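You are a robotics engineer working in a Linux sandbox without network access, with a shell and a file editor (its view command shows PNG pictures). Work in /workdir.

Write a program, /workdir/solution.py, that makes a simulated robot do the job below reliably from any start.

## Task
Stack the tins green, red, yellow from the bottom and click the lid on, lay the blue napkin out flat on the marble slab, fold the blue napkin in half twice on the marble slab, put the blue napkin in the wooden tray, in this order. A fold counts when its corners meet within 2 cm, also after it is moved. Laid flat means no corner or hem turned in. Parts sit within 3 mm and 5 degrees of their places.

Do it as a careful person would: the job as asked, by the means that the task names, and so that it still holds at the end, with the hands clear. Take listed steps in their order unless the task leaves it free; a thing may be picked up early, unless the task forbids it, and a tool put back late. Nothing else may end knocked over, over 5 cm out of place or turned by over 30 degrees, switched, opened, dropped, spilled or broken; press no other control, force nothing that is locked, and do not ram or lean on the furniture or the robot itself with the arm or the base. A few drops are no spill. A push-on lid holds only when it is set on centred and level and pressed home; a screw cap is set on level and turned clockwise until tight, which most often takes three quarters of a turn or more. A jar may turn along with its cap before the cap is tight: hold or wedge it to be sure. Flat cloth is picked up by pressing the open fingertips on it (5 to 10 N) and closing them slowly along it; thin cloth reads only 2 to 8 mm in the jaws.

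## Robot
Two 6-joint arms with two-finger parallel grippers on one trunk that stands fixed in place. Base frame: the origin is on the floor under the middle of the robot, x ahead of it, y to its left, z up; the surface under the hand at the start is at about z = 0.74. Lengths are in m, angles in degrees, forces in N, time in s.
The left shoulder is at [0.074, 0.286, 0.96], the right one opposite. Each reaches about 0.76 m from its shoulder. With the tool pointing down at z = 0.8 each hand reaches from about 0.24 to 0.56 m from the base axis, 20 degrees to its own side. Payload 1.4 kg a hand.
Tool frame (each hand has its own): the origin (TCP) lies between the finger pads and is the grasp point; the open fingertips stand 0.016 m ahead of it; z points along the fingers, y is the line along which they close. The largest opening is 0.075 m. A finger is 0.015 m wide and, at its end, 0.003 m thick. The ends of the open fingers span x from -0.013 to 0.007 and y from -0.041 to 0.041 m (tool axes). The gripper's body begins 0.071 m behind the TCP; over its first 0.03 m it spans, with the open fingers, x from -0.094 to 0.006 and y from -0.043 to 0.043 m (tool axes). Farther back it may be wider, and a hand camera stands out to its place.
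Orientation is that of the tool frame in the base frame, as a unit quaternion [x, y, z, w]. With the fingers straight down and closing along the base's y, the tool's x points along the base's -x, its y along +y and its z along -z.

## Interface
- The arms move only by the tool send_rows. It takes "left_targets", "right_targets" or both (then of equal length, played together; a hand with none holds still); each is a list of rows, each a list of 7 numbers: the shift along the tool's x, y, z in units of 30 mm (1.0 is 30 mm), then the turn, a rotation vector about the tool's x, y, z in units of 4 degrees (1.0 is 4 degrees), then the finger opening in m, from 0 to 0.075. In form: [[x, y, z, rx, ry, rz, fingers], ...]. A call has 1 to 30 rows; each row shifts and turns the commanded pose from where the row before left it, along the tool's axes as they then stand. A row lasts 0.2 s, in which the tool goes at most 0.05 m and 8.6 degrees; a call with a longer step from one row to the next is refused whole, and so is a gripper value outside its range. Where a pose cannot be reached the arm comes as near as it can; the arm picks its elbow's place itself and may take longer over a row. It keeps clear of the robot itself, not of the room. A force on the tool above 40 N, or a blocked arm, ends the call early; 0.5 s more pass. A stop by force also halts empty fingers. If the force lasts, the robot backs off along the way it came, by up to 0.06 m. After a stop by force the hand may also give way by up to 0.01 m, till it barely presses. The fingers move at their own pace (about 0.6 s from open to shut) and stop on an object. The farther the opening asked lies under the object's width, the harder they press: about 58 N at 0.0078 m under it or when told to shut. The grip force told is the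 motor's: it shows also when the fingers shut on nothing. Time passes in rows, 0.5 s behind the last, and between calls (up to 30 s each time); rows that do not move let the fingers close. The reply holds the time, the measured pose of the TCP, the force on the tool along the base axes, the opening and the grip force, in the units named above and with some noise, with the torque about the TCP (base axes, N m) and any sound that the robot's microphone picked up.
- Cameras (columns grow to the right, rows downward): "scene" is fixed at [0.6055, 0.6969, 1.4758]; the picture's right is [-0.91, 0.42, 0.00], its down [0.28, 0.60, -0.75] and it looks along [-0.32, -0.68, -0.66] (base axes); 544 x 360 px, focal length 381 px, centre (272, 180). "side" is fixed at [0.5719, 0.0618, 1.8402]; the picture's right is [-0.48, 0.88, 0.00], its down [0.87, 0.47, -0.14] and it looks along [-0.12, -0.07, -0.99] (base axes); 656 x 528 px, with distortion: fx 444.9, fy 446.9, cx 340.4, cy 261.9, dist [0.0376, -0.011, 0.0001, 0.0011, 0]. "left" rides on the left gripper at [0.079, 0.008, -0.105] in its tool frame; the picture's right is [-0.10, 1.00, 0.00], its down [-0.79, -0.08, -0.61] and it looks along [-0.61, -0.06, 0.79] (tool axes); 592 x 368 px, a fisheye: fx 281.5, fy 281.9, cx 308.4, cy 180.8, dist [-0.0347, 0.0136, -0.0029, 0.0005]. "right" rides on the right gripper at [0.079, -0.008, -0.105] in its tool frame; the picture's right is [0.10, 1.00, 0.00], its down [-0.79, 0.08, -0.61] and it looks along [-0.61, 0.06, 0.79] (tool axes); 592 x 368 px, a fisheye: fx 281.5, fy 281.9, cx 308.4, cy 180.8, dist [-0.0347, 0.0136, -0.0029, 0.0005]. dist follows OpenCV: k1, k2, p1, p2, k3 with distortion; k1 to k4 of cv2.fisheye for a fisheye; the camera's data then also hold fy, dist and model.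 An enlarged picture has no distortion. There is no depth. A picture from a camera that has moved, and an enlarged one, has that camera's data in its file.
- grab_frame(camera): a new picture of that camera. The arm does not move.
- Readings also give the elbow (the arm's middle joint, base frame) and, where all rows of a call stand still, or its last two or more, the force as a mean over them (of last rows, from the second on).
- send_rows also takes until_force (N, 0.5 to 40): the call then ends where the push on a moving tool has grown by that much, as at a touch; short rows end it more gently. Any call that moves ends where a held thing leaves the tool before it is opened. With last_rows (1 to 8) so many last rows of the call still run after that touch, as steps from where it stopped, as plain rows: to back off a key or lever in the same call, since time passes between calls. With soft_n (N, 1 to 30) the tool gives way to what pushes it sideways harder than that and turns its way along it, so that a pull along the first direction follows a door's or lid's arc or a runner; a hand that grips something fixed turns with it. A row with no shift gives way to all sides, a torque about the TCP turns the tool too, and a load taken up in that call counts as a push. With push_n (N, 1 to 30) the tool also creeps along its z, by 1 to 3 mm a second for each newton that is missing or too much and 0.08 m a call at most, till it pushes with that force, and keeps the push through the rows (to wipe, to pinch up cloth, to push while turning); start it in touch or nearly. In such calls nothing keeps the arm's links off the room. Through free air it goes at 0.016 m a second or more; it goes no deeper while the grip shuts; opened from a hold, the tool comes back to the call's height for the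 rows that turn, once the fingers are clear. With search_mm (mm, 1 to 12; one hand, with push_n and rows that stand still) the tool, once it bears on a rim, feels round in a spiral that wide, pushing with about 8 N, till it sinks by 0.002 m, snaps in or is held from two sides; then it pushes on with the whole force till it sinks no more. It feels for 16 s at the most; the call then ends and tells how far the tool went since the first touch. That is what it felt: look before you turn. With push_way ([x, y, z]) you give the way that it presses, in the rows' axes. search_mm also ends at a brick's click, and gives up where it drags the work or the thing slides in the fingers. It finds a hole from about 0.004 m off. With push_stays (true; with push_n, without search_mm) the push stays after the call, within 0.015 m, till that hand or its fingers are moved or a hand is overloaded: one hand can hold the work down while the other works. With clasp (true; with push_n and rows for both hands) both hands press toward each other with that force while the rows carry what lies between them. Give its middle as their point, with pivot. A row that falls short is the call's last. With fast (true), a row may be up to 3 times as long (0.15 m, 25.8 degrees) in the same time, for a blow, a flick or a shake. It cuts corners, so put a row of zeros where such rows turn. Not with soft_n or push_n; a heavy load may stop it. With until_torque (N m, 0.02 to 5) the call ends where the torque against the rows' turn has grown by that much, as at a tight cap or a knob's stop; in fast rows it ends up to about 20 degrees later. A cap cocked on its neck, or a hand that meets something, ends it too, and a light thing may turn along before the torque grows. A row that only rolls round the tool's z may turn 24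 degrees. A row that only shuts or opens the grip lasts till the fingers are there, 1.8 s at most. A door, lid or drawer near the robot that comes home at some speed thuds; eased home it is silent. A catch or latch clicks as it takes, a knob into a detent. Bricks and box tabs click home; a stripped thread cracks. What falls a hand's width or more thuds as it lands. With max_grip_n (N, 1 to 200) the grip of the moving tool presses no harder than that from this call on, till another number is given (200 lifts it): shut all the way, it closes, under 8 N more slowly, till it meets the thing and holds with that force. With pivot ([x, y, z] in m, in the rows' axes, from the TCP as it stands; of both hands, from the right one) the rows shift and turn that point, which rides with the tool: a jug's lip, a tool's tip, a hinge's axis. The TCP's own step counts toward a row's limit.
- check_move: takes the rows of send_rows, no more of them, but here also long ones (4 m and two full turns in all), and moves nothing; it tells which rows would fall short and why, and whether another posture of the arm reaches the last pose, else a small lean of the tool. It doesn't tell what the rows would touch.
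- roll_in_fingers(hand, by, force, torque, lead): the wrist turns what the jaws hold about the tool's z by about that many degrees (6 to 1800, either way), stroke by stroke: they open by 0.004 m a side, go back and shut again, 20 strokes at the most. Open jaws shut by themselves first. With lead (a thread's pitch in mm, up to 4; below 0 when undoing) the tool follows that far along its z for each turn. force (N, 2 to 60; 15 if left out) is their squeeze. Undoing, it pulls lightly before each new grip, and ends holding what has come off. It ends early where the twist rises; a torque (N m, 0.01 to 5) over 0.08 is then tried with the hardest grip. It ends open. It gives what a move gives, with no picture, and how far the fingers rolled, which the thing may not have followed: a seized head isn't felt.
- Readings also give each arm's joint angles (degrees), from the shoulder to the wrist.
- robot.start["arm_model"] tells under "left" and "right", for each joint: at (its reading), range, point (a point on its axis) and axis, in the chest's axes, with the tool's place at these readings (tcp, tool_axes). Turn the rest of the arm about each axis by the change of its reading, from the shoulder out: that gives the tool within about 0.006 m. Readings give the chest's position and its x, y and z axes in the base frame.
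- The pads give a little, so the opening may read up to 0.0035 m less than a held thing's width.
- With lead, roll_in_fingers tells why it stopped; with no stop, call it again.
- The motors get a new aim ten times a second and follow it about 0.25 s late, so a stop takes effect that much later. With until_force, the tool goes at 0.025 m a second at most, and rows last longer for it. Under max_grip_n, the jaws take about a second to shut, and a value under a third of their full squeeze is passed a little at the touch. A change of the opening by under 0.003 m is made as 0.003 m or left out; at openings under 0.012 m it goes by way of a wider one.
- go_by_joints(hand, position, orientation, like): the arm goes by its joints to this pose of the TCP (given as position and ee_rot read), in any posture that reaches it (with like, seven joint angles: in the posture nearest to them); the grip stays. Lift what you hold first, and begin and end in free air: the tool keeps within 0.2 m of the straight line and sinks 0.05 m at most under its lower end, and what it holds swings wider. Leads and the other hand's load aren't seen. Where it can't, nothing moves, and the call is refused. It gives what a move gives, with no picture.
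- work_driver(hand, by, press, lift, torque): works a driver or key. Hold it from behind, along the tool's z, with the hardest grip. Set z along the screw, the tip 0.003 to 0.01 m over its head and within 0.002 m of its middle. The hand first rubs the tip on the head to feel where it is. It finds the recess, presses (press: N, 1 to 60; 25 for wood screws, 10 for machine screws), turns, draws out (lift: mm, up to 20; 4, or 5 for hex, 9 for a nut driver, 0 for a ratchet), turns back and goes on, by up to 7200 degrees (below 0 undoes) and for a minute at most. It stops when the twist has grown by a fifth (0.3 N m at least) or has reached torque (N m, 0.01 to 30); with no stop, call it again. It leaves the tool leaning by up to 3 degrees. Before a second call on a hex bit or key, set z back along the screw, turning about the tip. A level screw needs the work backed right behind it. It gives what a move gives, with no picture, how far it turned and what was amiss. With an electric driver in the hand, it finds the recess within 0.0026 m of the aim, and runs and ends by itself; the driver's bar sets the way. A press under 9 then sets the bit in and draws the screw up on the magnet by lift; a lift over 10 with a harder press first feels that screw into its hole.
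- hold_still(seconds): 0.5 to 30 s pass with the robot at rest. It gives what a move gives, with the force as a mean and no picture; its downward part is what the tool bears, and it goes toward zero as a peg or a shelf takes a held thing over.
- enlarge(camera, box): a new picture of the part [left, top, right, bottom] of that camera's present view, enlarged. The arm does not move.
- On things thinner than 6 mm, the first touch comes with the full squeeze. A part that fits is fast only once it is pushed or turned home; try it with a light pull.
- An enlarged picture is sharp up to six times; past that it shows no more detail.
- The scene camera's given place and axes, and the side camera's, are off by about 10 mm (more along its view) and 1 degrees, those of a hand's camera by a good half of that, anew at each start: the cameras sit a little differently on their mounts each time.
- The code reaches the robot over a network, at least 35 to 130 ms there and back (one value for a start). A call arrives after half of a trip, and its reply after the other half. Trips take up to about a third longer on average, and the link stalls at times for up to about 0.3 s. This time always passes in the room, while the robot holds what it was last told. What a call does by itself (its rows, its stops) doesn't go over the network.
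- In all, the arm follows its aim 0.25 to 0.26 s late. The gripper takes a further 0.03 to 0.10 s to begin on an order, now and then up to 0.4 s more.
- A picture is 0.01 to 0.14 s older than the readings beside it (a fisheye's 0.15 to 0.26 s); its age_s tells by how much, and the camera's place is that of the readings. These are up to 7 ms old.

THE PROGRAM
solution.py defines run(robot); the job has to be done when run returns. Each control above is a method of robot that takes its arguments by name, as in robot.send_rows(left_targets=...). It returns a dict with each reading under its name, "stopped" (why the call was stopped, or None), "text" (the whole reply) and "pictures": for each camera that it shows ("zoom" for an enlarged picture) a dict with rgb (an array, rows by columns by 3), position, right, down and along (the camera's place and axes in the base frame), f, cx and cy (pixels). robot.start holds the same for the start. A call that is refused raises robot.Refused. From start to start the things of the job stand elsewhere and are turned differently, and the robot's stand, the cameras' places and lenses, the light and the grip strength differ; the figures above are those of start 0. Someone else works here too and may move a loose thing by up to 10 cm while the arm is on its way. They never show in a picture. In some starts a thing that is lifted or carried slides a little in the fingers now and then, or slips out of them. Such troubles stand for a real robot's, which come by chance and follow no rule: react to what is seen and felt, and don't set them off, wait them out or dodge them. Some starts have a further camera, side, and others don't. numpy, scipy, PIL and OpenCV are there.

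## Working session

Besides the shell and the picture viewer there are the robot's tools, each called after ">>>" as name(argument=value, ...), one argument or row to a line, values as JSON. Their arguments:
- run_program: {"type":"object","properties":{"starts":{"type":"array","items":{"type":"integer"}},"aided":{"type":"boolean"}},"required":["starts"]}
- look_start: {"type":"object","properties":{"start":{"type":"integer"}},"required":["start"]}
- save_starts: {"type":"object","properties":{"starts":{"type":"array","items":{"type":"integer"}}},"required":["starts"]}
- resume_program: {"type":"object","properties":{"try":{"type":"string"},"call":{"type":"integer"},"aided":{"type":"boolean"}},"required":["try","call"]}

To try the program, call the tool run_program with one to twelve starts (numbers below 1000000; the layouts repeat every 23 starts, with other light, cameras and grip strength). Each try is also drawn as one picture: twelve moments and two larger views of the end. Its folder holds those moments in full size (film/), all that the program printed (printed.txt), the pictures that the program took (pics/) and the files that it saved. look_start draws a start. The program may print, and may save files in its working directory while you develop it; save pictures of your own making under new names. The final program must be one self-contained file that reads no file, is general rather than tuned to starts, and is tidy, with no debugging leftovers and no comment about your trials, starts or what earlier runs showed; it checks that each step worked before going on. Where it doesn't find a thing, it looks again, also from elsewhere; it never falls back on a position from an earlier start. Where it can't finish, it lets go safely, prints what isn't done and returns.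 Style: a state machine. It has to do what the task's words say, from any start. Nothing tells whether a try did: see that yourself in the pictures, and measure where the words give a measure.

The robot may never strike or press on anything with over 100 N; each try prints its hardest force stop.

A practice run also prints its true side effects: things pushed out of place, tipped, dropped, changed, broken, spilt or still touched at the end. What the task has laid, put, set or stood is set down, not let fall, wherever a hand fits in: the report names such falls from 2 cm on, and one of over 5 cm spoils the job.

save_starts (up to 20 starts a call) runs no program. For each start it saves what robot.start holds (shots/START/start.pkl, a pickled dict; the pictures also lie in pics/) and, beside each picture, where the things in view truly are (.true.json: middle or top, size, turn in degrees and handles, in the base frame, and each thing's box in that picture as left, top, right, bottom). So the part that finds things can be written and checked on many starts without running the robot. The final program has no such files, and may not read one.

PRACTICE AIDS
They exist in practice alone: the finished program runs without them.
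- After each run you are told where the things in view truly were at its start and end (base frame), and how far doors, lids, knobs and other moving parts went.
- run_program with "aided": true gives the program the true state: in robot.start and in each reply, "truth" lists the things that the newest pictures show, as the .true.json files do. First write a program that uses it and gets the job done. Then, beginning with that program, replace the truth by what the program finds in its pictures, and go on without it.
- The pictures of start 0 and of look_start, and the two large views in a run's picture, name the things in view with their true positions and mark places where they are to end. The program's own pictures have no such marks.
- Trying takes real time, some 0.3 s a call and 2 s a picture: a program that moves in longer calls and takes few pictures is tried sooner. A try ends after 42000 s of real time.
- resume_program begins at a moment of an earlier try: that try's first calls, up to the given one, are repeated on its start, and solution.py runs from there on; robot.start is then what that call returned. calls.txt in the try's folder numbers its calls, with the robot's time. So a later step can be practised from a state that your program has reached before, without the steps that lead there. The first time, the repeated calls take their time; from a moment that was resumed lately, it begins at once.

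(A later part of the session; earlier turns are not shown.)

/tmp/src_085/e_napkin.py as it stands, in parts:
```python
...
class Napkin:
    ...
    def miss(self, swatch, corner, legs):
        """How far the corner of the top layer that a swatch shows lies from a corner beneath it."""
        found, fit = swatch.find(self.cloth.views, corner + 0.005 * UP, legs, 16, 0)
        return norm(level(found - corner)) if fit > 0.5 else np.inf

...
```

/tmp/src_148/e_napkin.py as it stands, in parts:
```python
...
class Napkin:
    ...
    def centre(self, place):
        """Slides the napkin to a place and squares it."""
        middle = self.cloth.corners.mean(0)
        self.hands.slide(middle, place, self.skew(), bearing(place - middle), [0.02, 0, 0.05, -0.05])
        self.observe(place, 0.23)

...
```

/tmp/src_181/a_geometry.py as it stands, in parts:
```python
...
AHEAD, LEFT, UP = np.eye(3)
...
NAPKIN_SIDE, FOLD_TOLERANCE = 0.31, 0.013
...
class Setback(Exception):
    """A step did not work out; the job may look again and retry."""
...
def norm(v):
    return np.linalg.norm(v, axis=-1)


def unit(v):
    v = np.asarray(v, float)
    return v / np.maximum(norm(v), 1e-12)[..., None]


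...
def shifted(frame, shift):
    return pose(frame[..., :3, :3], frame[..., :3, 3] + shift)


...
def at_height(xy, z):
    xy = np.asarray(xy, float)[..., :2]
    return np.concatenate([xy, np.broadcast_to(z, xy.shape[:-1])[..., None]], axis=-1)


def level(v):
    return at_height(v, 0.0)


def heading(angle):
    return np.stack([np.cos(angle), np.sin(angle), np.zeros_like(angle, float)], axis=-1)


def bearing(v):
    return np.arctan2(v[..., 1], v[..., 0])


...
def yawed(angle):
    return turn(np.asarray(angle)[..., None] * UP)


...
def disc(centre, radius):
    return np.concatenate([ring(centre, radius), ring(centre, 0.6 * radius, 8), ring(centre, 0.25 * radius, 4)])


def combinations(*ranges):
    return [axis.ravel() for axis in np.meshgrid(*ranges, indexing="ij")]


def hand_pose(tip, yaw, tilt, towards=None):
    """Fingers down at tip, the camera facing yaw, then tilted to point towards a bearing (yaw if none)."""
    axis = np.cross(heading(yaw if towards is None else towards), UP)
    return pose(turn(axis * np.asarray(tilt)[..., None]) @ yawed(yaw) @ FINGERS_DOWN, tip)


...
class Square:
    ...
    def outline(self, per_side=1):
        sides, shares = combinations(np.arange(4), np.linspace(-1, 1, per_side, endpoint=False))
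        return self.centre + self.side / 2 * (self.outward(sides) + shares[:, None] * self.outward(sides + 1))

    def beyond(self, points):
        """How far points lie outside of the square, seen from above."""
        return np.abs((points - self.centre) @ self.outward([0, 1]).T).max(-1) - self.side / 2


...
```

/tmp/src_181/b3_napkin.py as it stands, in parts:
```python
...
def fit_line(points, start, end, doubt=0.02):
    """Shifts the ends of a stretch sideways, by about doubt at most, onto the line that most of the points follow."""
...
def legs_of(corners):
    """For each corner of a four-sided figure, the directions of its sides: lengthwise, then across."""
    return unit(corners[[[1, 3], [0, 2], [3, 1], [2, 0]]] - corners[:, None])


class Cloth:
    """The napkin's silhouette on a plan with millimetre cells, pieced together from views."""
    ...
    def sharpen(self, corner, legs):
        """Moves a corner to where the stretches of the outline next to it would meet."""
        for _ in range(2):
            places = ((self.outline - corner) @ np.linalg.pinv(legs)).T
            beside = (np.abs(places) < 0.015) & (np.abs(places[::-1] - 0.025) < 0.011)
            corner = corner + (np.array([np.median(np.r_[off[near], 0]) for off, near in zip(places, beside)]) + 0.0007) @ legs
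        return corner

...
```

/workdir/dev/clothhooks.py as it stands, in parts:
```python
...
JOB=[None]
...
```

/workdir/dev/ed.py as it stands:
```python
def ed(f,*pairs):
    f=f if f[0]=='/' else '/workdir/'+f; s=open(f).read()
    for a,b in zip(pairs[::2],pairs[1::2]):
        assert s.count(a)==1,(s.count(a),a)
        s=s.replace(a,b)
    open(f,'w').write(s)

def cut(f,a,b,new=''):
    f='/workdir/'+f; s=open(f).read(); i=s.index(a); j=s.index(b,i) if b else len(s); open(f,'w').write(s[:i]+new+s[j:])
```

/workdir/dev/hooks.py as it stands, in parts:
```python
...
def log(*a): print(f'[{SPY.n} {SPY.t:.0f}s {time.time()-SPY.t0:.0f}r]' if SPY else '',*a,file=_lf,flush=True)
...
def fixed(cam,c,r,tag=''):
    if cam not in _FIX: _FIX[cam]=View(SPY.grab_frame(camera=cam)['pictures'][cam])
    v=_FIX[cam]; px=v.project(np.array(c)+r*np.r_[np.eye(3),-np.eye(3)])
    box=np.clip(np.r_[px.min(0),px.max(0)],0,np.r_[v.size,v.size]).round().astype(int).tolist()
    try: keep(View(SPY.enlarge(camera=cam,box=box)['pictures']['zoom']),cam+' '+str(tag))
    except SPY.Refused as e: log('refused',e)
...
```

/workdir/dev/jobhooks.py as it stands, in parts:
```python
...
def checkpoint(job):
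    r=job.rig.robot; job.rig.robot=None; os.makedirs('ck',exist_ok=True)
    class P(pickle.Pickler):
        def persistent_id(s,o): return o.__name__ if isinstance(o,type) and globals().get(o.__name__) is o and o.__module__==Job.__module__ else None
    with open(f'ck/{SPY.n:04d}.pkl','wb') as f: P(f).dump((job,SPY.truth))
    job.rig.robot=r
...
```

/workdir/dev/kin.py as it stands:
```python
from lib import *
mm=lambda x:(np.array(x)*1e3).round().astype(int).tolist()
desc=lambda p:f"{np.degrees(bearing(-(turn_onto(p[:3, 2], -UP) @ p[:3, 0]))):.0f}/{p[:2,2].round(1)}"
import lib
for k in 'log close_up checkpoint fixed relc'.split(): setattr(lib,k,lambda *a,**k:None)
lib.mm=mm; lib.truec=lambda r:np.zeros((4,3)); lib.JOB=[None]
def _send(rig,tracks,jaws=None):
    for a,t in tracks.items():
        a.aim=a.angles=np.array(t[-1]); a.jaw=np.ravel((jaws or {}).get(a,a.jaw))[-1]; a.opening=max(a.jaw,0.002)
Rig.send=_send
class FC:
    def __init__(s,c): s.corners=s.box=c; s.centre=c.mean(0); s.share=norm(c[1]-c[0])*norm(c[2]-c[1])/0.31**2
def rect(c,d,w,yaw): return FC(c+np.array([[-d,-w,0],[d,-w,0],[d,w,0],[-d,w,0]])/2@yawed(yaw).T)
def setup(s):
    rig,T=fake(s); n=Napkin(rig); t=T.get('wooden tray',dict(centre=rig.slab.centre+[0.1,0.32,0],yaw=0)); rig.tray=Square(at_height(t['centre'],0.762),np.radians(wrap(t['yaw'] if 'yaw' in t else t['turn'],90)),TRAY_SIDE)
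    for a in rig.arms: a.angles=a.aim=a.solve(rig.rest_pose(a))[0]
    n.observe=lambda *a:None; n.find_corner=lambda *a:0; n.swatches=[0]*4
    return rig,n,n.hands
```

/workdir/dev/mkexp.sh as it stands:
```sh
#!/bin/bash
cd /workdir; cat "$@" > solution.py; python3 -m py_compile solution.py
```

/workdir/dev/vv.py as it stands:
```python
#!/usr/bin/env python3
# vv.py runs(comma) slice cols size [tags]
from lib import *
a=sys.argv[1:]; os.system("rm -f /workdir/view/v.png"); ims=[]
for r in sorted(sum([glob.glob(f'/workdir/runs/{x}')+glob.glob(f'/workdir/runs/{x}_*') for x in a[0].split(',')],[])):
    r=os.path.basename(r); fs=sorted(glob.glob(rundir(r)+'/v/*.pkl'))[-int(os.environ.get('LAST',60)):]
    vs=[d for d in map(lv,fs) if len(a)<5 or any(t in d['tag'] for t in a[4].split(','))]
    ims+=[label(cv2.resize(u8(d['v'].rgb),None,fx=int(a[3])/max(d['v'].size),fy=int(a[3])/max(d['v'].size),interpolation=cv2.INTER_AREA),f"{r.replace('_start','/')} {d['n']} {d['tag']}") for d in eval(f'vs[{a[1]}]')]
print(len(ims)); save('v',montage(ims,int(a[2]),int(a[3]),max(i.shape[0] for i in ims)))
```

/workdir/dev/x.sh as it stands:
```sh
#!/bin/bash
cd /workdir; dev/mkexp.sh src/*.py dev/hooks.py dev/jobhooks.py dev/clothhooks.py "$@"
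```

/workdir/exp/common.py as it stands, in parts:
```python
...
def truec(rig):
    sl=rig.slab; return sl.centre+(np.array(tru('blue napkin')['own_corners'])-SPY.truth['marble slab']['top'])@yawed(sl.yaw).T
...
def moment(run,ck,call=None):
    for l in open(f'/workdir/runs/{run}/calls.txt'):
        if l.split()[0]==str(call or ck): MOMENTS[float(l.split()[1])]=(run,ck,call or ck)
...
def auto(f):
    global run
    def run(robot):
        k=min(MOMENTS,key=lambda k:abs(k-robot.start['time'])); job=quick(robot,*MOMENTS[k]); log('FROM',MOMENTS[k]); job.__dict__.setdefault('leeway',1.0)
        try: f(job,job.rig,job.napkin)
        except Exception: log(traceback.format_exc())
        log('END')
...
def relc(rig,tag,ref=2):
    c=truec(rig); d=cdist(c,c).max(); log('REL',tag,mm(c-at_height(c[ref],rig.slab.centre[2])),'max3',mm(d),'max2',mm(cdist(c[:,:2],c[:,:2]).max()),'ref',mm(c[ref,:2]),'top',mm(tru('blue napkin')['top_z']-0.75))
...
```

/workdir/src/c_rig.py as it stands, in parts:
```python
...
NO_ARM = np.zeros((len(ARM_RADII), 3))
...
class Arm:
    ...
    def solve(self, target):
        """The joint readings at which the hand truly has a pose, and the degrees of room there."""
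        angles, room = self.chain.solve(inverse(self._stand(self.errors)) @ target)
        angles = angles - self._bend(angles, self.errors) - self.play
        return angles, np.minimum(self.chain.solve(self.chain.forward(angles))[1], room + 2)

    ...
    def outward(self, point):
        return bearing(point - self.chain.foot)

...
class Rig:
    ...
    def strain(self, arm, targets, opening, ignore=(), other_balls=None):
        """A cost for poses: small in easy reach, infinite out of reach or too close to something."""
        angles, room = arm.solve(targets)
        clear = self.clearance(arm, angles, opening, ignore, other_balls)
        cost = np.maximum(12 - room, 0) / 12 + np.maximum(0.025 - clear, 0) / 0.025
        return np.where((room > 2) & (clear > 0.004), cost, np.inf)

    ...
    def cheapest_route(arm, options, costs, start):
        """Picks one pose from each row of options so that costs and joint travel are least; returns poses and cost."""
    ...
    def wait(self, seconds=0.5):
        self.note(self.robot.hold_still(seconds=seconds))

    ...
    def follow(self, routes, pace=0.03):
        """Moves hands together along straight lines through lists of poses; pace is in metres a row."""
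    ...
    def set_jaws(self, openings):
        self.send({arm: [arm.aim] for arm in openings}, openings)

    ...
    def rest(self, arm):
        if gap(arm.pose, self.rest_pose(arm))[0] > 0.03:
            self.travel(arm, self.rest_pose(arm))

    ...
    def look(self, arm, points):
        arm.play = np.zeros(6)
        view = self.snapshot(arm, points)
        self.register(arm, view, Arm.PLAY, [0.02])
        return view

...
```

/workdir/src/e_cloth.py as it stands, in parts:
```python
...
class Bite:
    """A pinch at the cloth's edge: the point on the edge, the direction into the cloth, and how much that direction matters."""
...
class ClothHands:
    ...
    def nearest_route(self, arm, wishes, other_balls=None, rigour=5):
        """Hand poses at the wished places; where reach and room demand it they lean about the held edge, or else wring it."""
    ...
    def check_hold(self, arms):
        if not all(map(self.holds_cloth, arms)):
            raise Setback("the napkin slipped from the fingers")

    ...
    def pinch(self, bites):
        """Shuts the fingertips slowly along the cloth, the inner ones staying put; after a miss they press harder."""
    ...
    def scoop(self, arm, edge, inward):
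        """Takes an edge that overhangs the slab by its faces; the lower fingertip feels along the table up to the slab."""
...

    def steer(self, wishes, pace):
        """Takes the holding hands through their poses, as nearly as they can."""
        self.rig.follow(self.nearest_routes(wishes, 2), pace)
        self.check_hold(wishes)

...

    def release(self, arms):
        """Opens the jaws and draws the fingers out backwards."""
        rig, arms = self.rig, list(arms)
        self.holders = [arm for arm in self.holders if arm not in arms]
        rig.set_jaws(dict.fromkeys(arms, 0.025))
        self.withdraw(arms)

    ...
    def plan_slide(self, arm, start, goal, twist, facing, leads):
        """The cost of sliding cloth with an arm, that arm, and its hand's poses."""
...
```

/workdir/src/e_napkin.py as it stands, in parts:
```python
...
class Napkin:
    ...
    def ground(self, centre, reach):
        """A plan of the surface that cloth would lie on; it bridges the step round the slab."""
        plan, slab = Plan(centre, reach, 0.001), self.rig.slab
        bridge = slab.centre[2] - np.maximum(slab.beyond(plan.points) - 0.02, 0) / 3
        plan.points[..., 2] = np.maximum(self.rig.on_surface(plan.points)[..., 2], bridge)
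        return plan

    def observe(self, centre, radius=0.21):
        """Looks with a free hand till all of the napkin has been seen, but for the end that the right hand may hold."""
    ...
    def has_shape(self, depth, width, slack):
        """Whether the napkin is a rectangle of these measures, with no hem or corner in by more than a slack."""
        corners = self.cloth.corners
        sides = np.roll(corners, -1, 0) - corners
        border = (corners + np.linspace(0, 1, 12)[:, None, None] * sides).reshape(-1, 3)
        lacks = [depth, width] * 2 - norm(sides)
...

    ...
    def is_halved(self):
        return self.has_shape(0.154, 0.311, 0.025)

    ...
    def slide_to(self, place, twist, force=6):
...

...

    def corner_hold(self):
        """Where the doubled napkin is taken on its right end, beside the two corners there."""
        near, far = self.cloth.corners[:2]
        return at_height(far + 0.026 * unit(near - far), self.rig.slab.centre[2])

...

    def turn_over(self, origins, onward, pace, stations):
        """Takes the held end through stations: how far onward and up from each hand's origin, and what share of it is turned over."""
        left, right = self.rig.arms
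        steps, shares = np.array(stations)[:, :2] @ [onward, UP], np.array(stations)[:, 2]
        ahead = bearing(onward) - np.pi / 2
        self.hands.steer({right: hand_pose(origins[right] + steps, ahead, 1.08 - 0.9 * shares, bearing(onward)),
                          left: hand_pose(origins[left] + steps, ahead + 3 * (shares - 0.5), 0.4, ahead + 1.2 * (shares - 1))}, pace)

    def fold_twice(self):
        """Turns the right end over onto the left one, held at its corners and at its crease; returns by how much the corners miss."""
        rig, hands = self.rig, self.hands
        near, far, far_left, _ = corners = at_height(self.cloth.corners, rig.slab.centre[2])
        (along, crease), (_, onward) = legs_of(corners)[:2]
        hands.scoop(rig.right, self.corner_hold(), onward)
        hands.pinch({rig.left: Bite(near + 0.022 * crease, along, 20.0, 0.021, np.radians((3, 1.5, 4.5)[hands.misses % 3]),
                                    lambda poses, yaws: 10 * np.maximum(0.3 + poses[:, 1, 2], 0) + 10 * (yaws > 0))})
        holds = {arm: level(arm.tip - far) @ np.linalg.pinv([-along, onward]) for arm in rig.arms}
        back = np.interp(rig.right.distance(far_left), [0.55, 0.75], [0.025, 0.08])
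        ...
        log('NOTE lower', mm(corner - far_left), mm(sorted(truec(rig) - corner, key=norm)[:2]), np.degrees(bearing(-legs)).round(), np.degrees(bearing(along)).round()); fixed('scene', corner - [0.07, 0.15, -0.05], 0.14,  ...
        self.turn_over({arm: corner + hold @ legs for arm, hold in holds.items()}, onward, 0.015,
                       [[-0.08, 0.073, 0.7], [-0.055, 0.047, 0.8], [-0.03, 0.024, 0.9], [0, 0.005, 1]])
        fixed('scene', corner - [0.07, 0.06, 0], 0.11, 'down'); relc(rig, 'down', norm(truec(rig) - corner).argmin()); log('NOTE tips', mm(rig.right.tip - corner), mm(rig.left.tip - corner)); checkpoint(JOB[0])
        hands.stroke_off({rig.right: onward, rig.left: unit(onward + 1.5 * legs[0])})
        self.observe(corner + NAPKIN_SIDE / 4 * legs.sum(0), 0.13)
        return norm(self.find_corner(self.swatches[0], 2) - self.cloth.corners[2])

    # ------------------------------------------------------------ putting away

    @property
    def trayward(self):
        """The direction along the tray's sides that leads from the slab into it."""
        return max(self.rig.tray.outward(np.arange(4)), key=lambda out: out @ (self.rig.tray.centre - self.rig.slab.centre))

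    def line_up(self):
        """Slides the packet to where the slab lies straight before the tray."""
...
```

View /workdir/view/v.png

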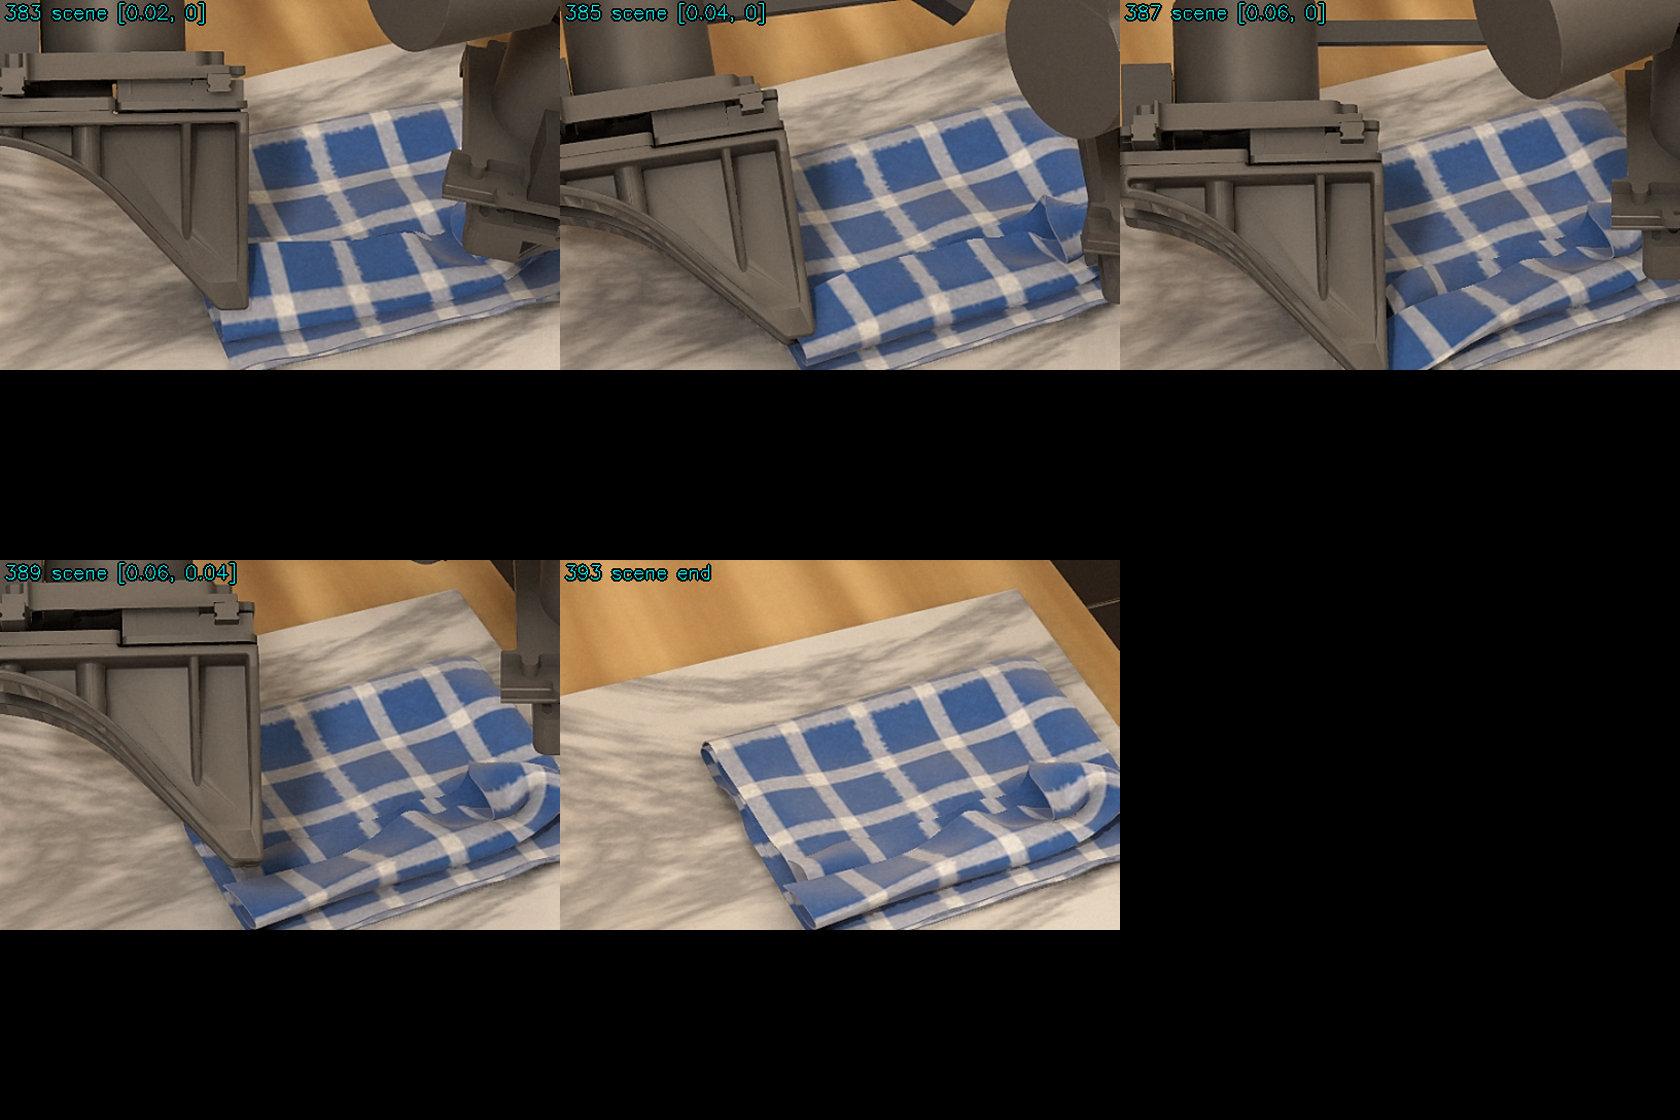

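```bash
cd /workdir; cat > exp/k.py <<'E'
moment('183_start15',377)
def f(job,rig,n):
    h=n.hands; L,R=arms=rig.arms; on=heading(np.radians(80)); p=R.tip+[-0.05,-0.0,-0.01]
    rig.set_jaws({R:0.008}); h.holders=[L]; p0={a:a.pose for a in arms}
    for steps in ([[0.006,0.012],[0.02,0.022]],[[0.03,0.022],[0.04,0.016]],[[0.05,0.004],[0.052,-0.01]],[[0.06,0.04]]):
        rig.follow({R:h.nearest_route(R,shifted(p0[R],np.array(steps)@[on,UP]))[0]},0.012); fixed('scene',p,0.1,steps[-1]); relc(rig,'s',1)
    h.release([L])
    for a in arms: rig.rest(a)
    rig.wait(); fixed('scene',p,0.1,'end'); relc(rig,'end',1)
auto(f)
E
dev/x.sh exp/common.py exp/k.py
```

```text
(no output)
```

>>> resume_program(
  try="183_start15",
  call=377,
  aided=true,
)

```text
start 15: the program ran to its end; ended at 550 s after 17 calls; force stops 0; side effects: none; picture: runs/185_start15/film.png
truly, at the start (base frame, m): green tiffin tin middle [0.295, 0.54, 0.763], turned -90.0 degrees; red tiffin tin middle [0.307, 0.056, 0.763], turned -113.0 degrees; yellow tiffin tin middle [0.277, 0.66, 0.763], turned 119.0 degrees; tiffin lid middle [0.272, -0.083, 0.754], turned 131.0 degrees; blue napkin middle [0.556, 0.024, 0.76], its own corners [[0.559, 0.053, 0.741], [0.631, -0.002, 0.742], [0.59, 0.061, 0.778], [0.464, 0.024, 0.741]], 21% lying open; marble slab top [0.41, 0.29, 0.75], turned -90.0 degrees; lunch tray top [0.468, 0.6, 0.745], turned -89.0 degrees; wooden tray middle [0.468, 0.6, 0.751], turned -89.0 degrees
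truly, at the end (base frame, m): green tiffin tin middle [0.295, 0.54, 0.763], turned -90.0 degrees; red tiffin tin middle [0.295, 0.541, 0.803], turned -43.0 degrees; yellow tiffin tin middle [0.295, 0.542, 0.843], turned 121.0 degrees; tiffin lid middle [0.295, 0.542, 0.874], turned -148.0 degrees; blue napkin middle [0.321, 0.23, 0.754], its own corners [[0.401, 0.292, 0.751], [0.405, 0.289, 0.751], [0.396, 0.244, 0.767], [0.395, 0.238, 0.761]], 24% lying open; marble slab top [0.41, 0.29, 0.75], turned -90.0 degrees; lunch tray top [0.468, 0.6, 0.745], turned -89.0 degrees; wooden tray middle [0.468, 0.6, 0.751], turned -89.0 degrees
```

```bash
cd /workdir/dev; cat ../runs/185*/log.txt | grep -v "NAP\|seen\|STATE" | cut -c1-230; python3 vv.py 185 : 3 560
```

```text
12:23:46
[377 529s 0r] FROM ('183_start15', 377, 377)
[381 532s 17r] REL s [[-4, 4, 1], [0, 0, 1], [-8, -23, 44], [-13, -24, 42]] max3 51 max2 29 ref [410, 288] top 44
[383 533s 23r] REL s [[-4, 3, 1], [0, 0, 1], [-10, 2, 15], [-15, 0, 18]] max3 23 max2 15 ref [410, 288] top 27
[385 534s 32r] REL s [[-4, 3, 1], [0, 0, 1], [-21, 2, 12], [-10, -51, 12]] max3 55 max2 54 ref [410, 288] top 27
[387 536s 40r] REL s [[-4, 3, 1], [0, 0, 1], [-8, -45, 17], [-10, -52, 11]] max3 56 max2 55 ref [410, 288] top 22
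[387 536s 40r]   release at [2.4]
[388 538s 47r]   REPLY send_rows None ["left hand out of reach, approached as far as the arm can: row 1 (row 1: the arm can't take that pose from this posture; short by 0.0 m and 3.0 degrees)"] [-7.2, 7.4, 0.0, 152.7, 7.0, 82.1, 6
[394 550s 66r] REL end [[-4, 3, 1], [0, 0, 1], [-9, -45, 17], [-10, -51, 11]] max3 55 max2 54 ref [406, 291] top 26
[394 550s 66r] END
5
```

View /workdir/view/v.png

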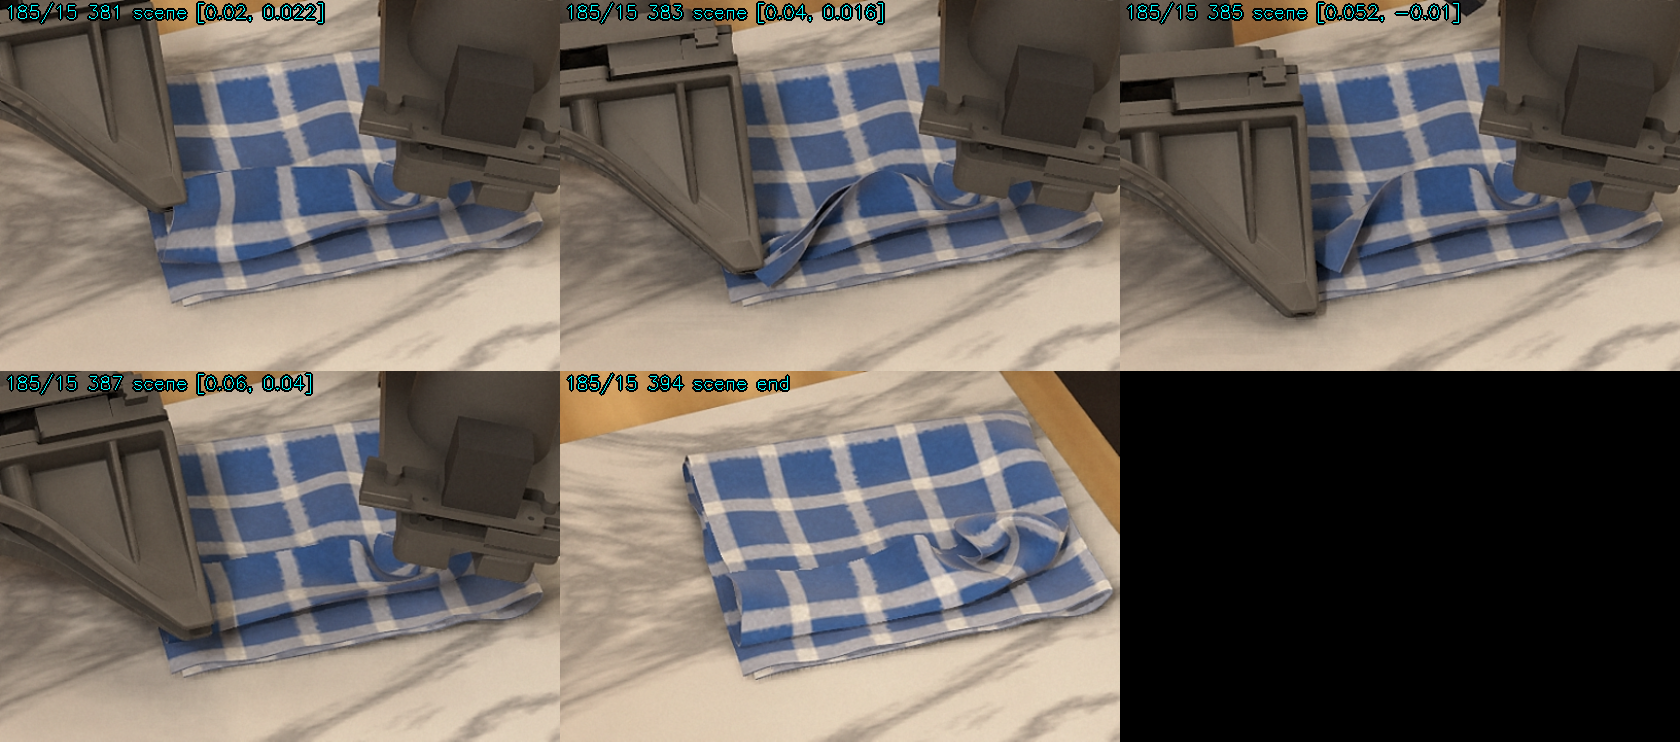

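```bash
cd /workdir/dev; cp -r ../src /tmp/src_185; python3 - <<'E'
from ed import *
cut('src/e_cloth.py','    def steer(self, wishes, pace):','    def release(self, arms):','''    def turn_over(self, origins, onward, pace, stations):
        """Takes an end that the hands hold from its two sides through stations: how far onward and up from each hand's
        origin, and by what share of a half turn it is turned over. The wrists follow as far as they can."""
        rig, stations, routes = self.rig, np.array(stations), {}
        swings, tilts, lags = np.radians(combinations(np.arange(0, 51, 10), np.arange(6, 70, 8), np.arange(0, 91, 7.5)))
        for arm, side in zip(rig.arms, (-1, 1)):
            options = hand_pose(origins[arm] + stations[:, None, :2] @ [onward, UP], bearing(onward) + side * (np.pi * stations[:, 2:] - lags),
                                tilts, bearing(onward) + side * (np.pi / 2 - swings))
            costs = 20 * (lags ** 2 + swings ** 2) + 5 * (1.2 - tilts) ** 2 + 5 * rig.strain(arm, shifted(options, 0.012 * UP), 0.025, (), NO_ARM)
            routes[arm], cost = rig.cheapest_route(arm, options, costs, arm.pose)
            if np.isinf(cost):
                raise Setback("no free way for the napkin")
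        log('NOTE route', *[f"{a.name[0]} {desc(q[0])} {desc(q[len(q)//2])} {desc(q[-1])} room {a.solve(q)[1].min():.0f}" for a, q in routes.items()])
        rig.follow(routes, pace)
        self.check_hold(routes)

''')
cut('src/e_napkin.py','    def corner_hold(self):','    # ------------------------------------------------------------ putting away','''    def corner_hold(self, turns=0):
        """Where the doubled napkin is taken beside the corners that are near and right after so many quarter turns clockwise."""
        corner, other = self.cloth.corners[turns:turns + 2]
        return at_height(corner + 0.018 * unit(other - corner), self.rig.slab.centre[2])

    def overhangs(self):
        """Whether it lies lengthwise, with room for a finger under those corners."""
        return self.lies_lengthwise() and 0.013 < self.rig.slab.beyond(self.corner_hold()) < 0.027

    def lies_lengthwise(self):
        near, far, far_left, _ = self.cloth.corners
        return norm(far - near) > norm(far - far_left)

    def slide_out(self):
        """Turns the doubled napkin's open side to the right, and slides it till the near corners overhang the slab there."""
        slab, corners, turns = self.rig.slab, self.cloth.corners, int(not self.lies_lengthwise())
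        twist = slab.yaw + np.radians(4) - bearing(corners[turns + 1] - corners[turns])
        goal = slab.centre + np.array([np.clip(0.3 - slab.centre[0], -0.155, -0.11), slab.side / 2 + 0.021]) @ slab.outward([0, 3])
        self.slide_to(goal - yawed(twist) @ level(self.corner_hold(turns) - corners.mean(0)), twist)

    def see_lower_corner(self, guess, onward):
        """Looks past the lifted end at the far right corner; returns it and its legs."""
        cloth, leftward = Cloth(self.ground(guess, 0.12), [self.rig.look(self.rig.right, disc(guess, 0.15))]), np.cross(UP, onward)
        corner = cloth.outline[(cloth.outline @ (onward - leftward)).argmax()]
        start, end = fit_line(cloth.outline[cloth.inward @ onward < -0.8], corner, corner + 0.12 * leftward)
        legs = np.array([-onward, unit(end - start)])
        return cloth.sharpen(corner, legs), legs

    def fold_twice(self):
        """Turns the near end over onto the far one, held at its corners and at its crease; returns by how much the corners miss."""
        rig, hands = self.rig, self.hands
        near, far, _, crease_end = corners = at_height(self.cloth.corners, rig.slab.centre[2])
        (onward, leftward), _, _, (crease, _) = legs_of(corners)
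        hands.scoop(rig.right, self.corner_hold(), rig.slab.outward(1))
        hands.pinch({rig.left: Bite(crease_end + 0.02 * crease, np.cross(crease, UP), 20.0, 0.021, np.radians((3, 1.5, 4.5)[hands.misses % 3]))})
        holds = {arm: level(arm.tip - near) @ np.linalg.pinv([onward, leftward]) for arm in rig.arms}
        back = np.clip(near[0] - 0.26, 0, 0.06)
        log('NOTE holds', mm(list(holds.values()))); checkpoint(JOB[0])
        hands.turn_over({arm: arm.tip - back * onward for arm in rig.arms}, onward, 0.025,
                        [[back / 2, 0.03, 0.1], [0, 0.06, 0.22], [0.005, 0.09, 0.35], [0.035, 0.12, 0.48], [0.075, 0.125, 0.58], [0.105, 0.11, 0.65]])
        corner, legs = self.see_lower_corner(far - (back + 0.03) * onward, onward)
        log('NOTE lower', mm(corner - far), mm(sorted(truec(rig) - corner, key=norm)[:2]), np.degrees(bearing(legs)).round(), np.degrees(bearing(leftward)).round()); fixed('scene', corner + [-0.13, 0.07, 0.05], 0.14, 'hang')
        hands.turn_over({arm: corner + hold @ legs for arm, hold in holds.items()}, onward, 0.015,
                        [[-0.08, 0.08, 0.75], [-0.055, 0.055, 0.85], [-0.03, 0.03, 0.95], [0, 0.008, 1]])
        fixed('scene', corner + [-0.06, 0.07, 0], 0.11, 'down'); relc(rig, 'down', norm(truec(rig) - corner).argmin()); log('NOTE tips', mm(rig.right.tip - corner), mm(rig.left.tip - corner)); checkpoint(JOB[0])
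        hands.release(rig.arms)
        self.observe(corner + NAPKIN_SIDE / 4 * legs.sum(0), 0.13)
        return 0.0

''')
ed('src/e_napkin.py','return self.has_shape(0.154, 0.311, 0.025)','return self.has_shape(0.154, 0.311, 0.025) or self.has_shape(0.311, 0.154, 0.025)')
E
cat > t_f2.py <<'E'
from kin import *
lib.desc=desc; lib.log=lambda *a:a[0]=='NOTE route' and print('   ',*a[1:],flush=True)
for s in map(int,sys.argv[1:]):
    rig,n,h=setup(s); sl=rig.slab.centre; n.cloth=rect(n.lane,0.155,0.31,0)
    def st(p,t,f=6):
        print(s,sl[:2],p[:2],[(round(c,1),desc(P[0]),desc(P[-1])) for c,a,P in (h.plan_slide(a,n.lane,p,t,bearing(p-n.lane),np.array([0.0])) for a in rig.arms)]); n.cloth=rect(p,0.31,0.155,t+np.pi/2)
    n.slide_to=st; n.slide_out(); n.see_lower_corner=lambda g,on:(g,np.array([-on,np.cross(UP,on)]))
    try: n.fold_twice()
    except Setback as e: print('   FAIL',e)
E
(python3 t_f2.py 0 1 4 5 7 9 > /tmp/a.txt 2>&1 & python3 t_f2.py 15 11 13 16 17 18 > /tmp/b.txt 2>&1; wait); cat /tmp/a.txt /tmp/b.txt
```

```text
0 [ 0.46 -0.06] [ 0.4363 -0.1791] [(np.float64(3.7), '53/[0.3 0.4]', '-33/[ 0.4 -0.3]'), (np.float64(0.0), '113/[0. 0.]', '27/[0. 0.]')]
    l -14/[ 0.  -0.2] -82/[ 0.1 -0.7] -105/[ 0.1 -0.8] room 49 r 22/[-0.1  0.9] 90/[-0.1  0.7] 106/[0.1 0.6] room 12
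    l -131/[ 0.1 -0.9] -160/[ 0.1 -0.9] -161/[ 0.1 -0.9] room 12 r 116/[0.  0.4] 123/[-0.   0.2] 124/[-0.   0.2] room 4
1 [ 0.41 -0.01] [ 0.4313 -0.1291] [(np.float64(2.5), '-9/[ 0.5 -0.1]', '-95/[-0.  -0.5]'), (np.float64(0.0), '111/[0. 0.]', '25/[0. 0.]')]
    l -14/[ 0.  -0.2] -82/[ 0.1 -0.7] -105/[ 0.1 -0.8] room 53 r 22/[-0.1  0.9] 90/[-0.1  0.8] 113/[-0.   0.6] room 13
    l -124/[ 0.1 -0.9] -152/[ 0.1 -0.9] -154/[ 0.2 -0.8] room 11 r 116/[-0.   0.5] 130/[-0.   0.2] 132/[-0.   0.2] room 2
4 [0.36 0.14] [0.3813 0.0209] [(np.float64(0.0), '91/[ 0.  -0.2]', '5/[-0.2 -0. ]'), (np.float64(0.1), '91/[-0.   0.3]', '5/[0.3 0. ]')]
    l -14/[ 0.  -0.1] -82/[ 0.1 -0.7] -105/[ 0.1 -0.8] room 35 r -0/[-0.   0.6] 90/[-0.1  0.8] 114/[-0.1  0.9] room 32
    l -124/[ 0.1 -0.9] -137/[ 0.2 -0.8] -138/[ 0.2 -0.8] room 10 r 132/[-0.1  0.9] 145/[0.1 0.8] 146/[0.1 0.8] room 8
5 [0.41 0.19] [0.4313 0.0709] [(np.float64(0.1), '-54/[0. 0.]', '-140/[0. 0.]'), (np.float64(0.4), '96/[-0.1  0.5]', '10/[0.5 0.1]')]
    l -14/[ 0.  -0.2] -82/[ 0.1 -0.8] -105/[ 0.1 -0.9] room 28 r 22/[-0.1  0.9] 90/[-0.1  0.9] 114/[-0.1  0.9] room 35
    l -124/[ 0.2 -0.9] -137/[ 0.2 -0.9] -138/[ 0.3 -0.7] room 4 r 132/[-0.1  0.9] 152/[0.1 0.9] 154/[0.1 0.9] room 9
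7 [0.46 0.29] [0.4363 0.1709] [(np.float64(0.0), '113/[ 0.1 -0.2]', '27/[-0.2 -0.1]'), (np.float64(inf), '-67/[-0.3  0.6]', '-153/[0.6 0.3]')]
    l -14/[ 0.  -0.2] -75/[ 0.1 -0.7] -105/[ 0.  -0.6] room 14 r 22/[-0.1  0.9] 90/[-0.1  0.9] 114/[-0.1  0.9] room 43
    l -108/[ 0.  -0.5] -122/[ 0.  -0.2] -124/[ 0.  -0.2] room 3 r 132/[-0.1  0.9] 160/[-0.1  0.9] 162/[-0.1  0.9] room 10
9 [ 0.36 -0.06] [ 0.3813 -0.1791] [(np.float64(1.5), '46/[0.3 0.4]', '-40/[ 0.4 -0.3]'), (np.float64(0.0), '91/[0. 0.]', '5/[0. 0.]')]
    l -14/[ 0.  -0.1] -82/[ 0.  -0.6] -105/[ 0.1 -0.7] room 39 r 15/[-0.   0.5] 90/[-0.   0.6] 106/[0.1 0.6] room 12
    l -131/[ 0.1 -0.8] -160/[ 0.1 -0.8] -161/[ 0.1 -0.8] room 9 r 116/[0.  0.4] 130/[-0.   0.1] 124/[-0.   0.1] room 2
15 [0.41 0.29] [0.4313 0.1709] [(np.float64(0.0), '111/[0. 0.]', '25/[0. 0.]'), (np.float64(inf), '-69/[-0.2  0.6]', '-155/[0.6 0.3]')]
    l -14/[ 0.  -0.2] -75/[ 0.1 -0.7] -105/[ 0.  -0.6] room 14 r 22/[-0.1  0.9] 90/[-0.1  0.9] 114/[-0.1  0.9] room 43
    l -108/[ 0.  -0.5] -122/[ 0.  -0.2] -124/[ 0.  -0.2] room 3 r 132/[-0.1  0.9] 160/[-0.1  0.9] 162/[-0.1  0.9] room 10
11 [0.36 0.24] [0.3813 0.1209] [(np.float64(0.0), '91/[0. 0.]', '5/[0. 0.]'), (np.float64(2.0), '91/[-0.   0.6]', '5/[0.6 0.1]')]
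    l -14/[ 0.  -0.2] -82/[ 0.1 -0.7] -105/[ 0.1 -0.8] room 19 r -0/[-0.   0.6] 90/[-0.1  0.8] 114/[-0.1  0.9] room 41
    l -116/[ 0.2 -0.8] -129/[ 0.3 -0.7] -131/[ 0.3 -0.7] room 3 r 132/[-0.1  0.9] 160/[-0.1  0.9] 154/[0.1 0.8] room 10
13 [0.46 0.04] [ 0.4363 -0.0791] [(np.float64(0.5), '-67/[0. 0.]', '-153/[0. 0.]'), (np.float64(0.0), '113/[0. 0.]', '27/[0. 0.]')]
    l -14/[ 0.  -0.2] -82/[ 0.1 -0.7] -105/[ 0.1 -0.8] room 48 r 22/[-0.1  0.9] 90/[-0.1  0.9] 113/[-0.1  0.8] room 16
    l -124/[ 0.1 -0.9] -152/[ 0.1 -0.9] -146/[ 0.2 -0.8] room 12 r 124/[0.1 0.9] 138/[0.2 0.8] 139/[0.2 0.8] room 5
16 [ 0.51 -0.01] [ 0.4863 -0.1291] [(np.float64(2.9), '59/[0.3 0.4]', '-27/[ 0.4 -0.2]'), (np.float64(0.0), '119/[0. 0.]', '33/[0. 0.]')]
    l -14/[ 0.  -0.2] -82/[ 0.1 -0.8] -105/[ 0.1 -0.9] room 47 r 22/[-0.1  0.9] 90/[-0.1  0.8] 113/[-0.   0.6] room 12
    l -131/[ 0.1 -0.9] -152/[ 0.1 -0.9] -154/[ 0.1 -0.9] room 13 r 116/[-0.   0.5] 130/[-0.   0.2] 132/[-0.   0.1] room 4
17 [ 0.51 -0.11] [ 0.4863 -0.2291] [(np.float64(inf), '-61/[-0.3  0.6]', '-147/[0.5 0.4]'), (np.float64(0.0), '119/[0. 0.]', '33/[0. 0.]')]
    l -14/[ 0.  -0.4] -82/[ 0.1 -0.7] -105/[ 0.1 -0.8] room 38 r 22/[-0.1  0.9] 83/[-0.1  0.7] 98/[-0.   0.5] room 10
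    l -131/[ 0.1 -0.9] -160/[ 0.1 -0.9] -161/[ 0.1 -0.9] room 14 r 109/[-0.   0.2] 115/[-0.   0.1] 116/[-0.   0.1] room 5
18 [0.36 0.04] [ 0.3813 -0.0791] [(np.float64(0.1), '-74/[0. 0.]', '-160/[0. 0.]'), (np.float64(0.0), '91/[0. 0.]', '5/[0. 0.]')]
    l -14/[ 0.  -0.1] -82/[ 0.1 -0.7] -105/[ 0.1 -0.8] room 43 r 15/[-0.   0.5] 90/[-0.1  0.8] 113/[-0.1  0.8] room 18
    l -124/[ 0.1 -0.9] -152/[ 0.1 -0.9] -154/[ 0.1 -0.9] room 10 r 124/[0.1 0.9] 138/[0.2 0.8] 139/[0.2 0.8] room 6
```

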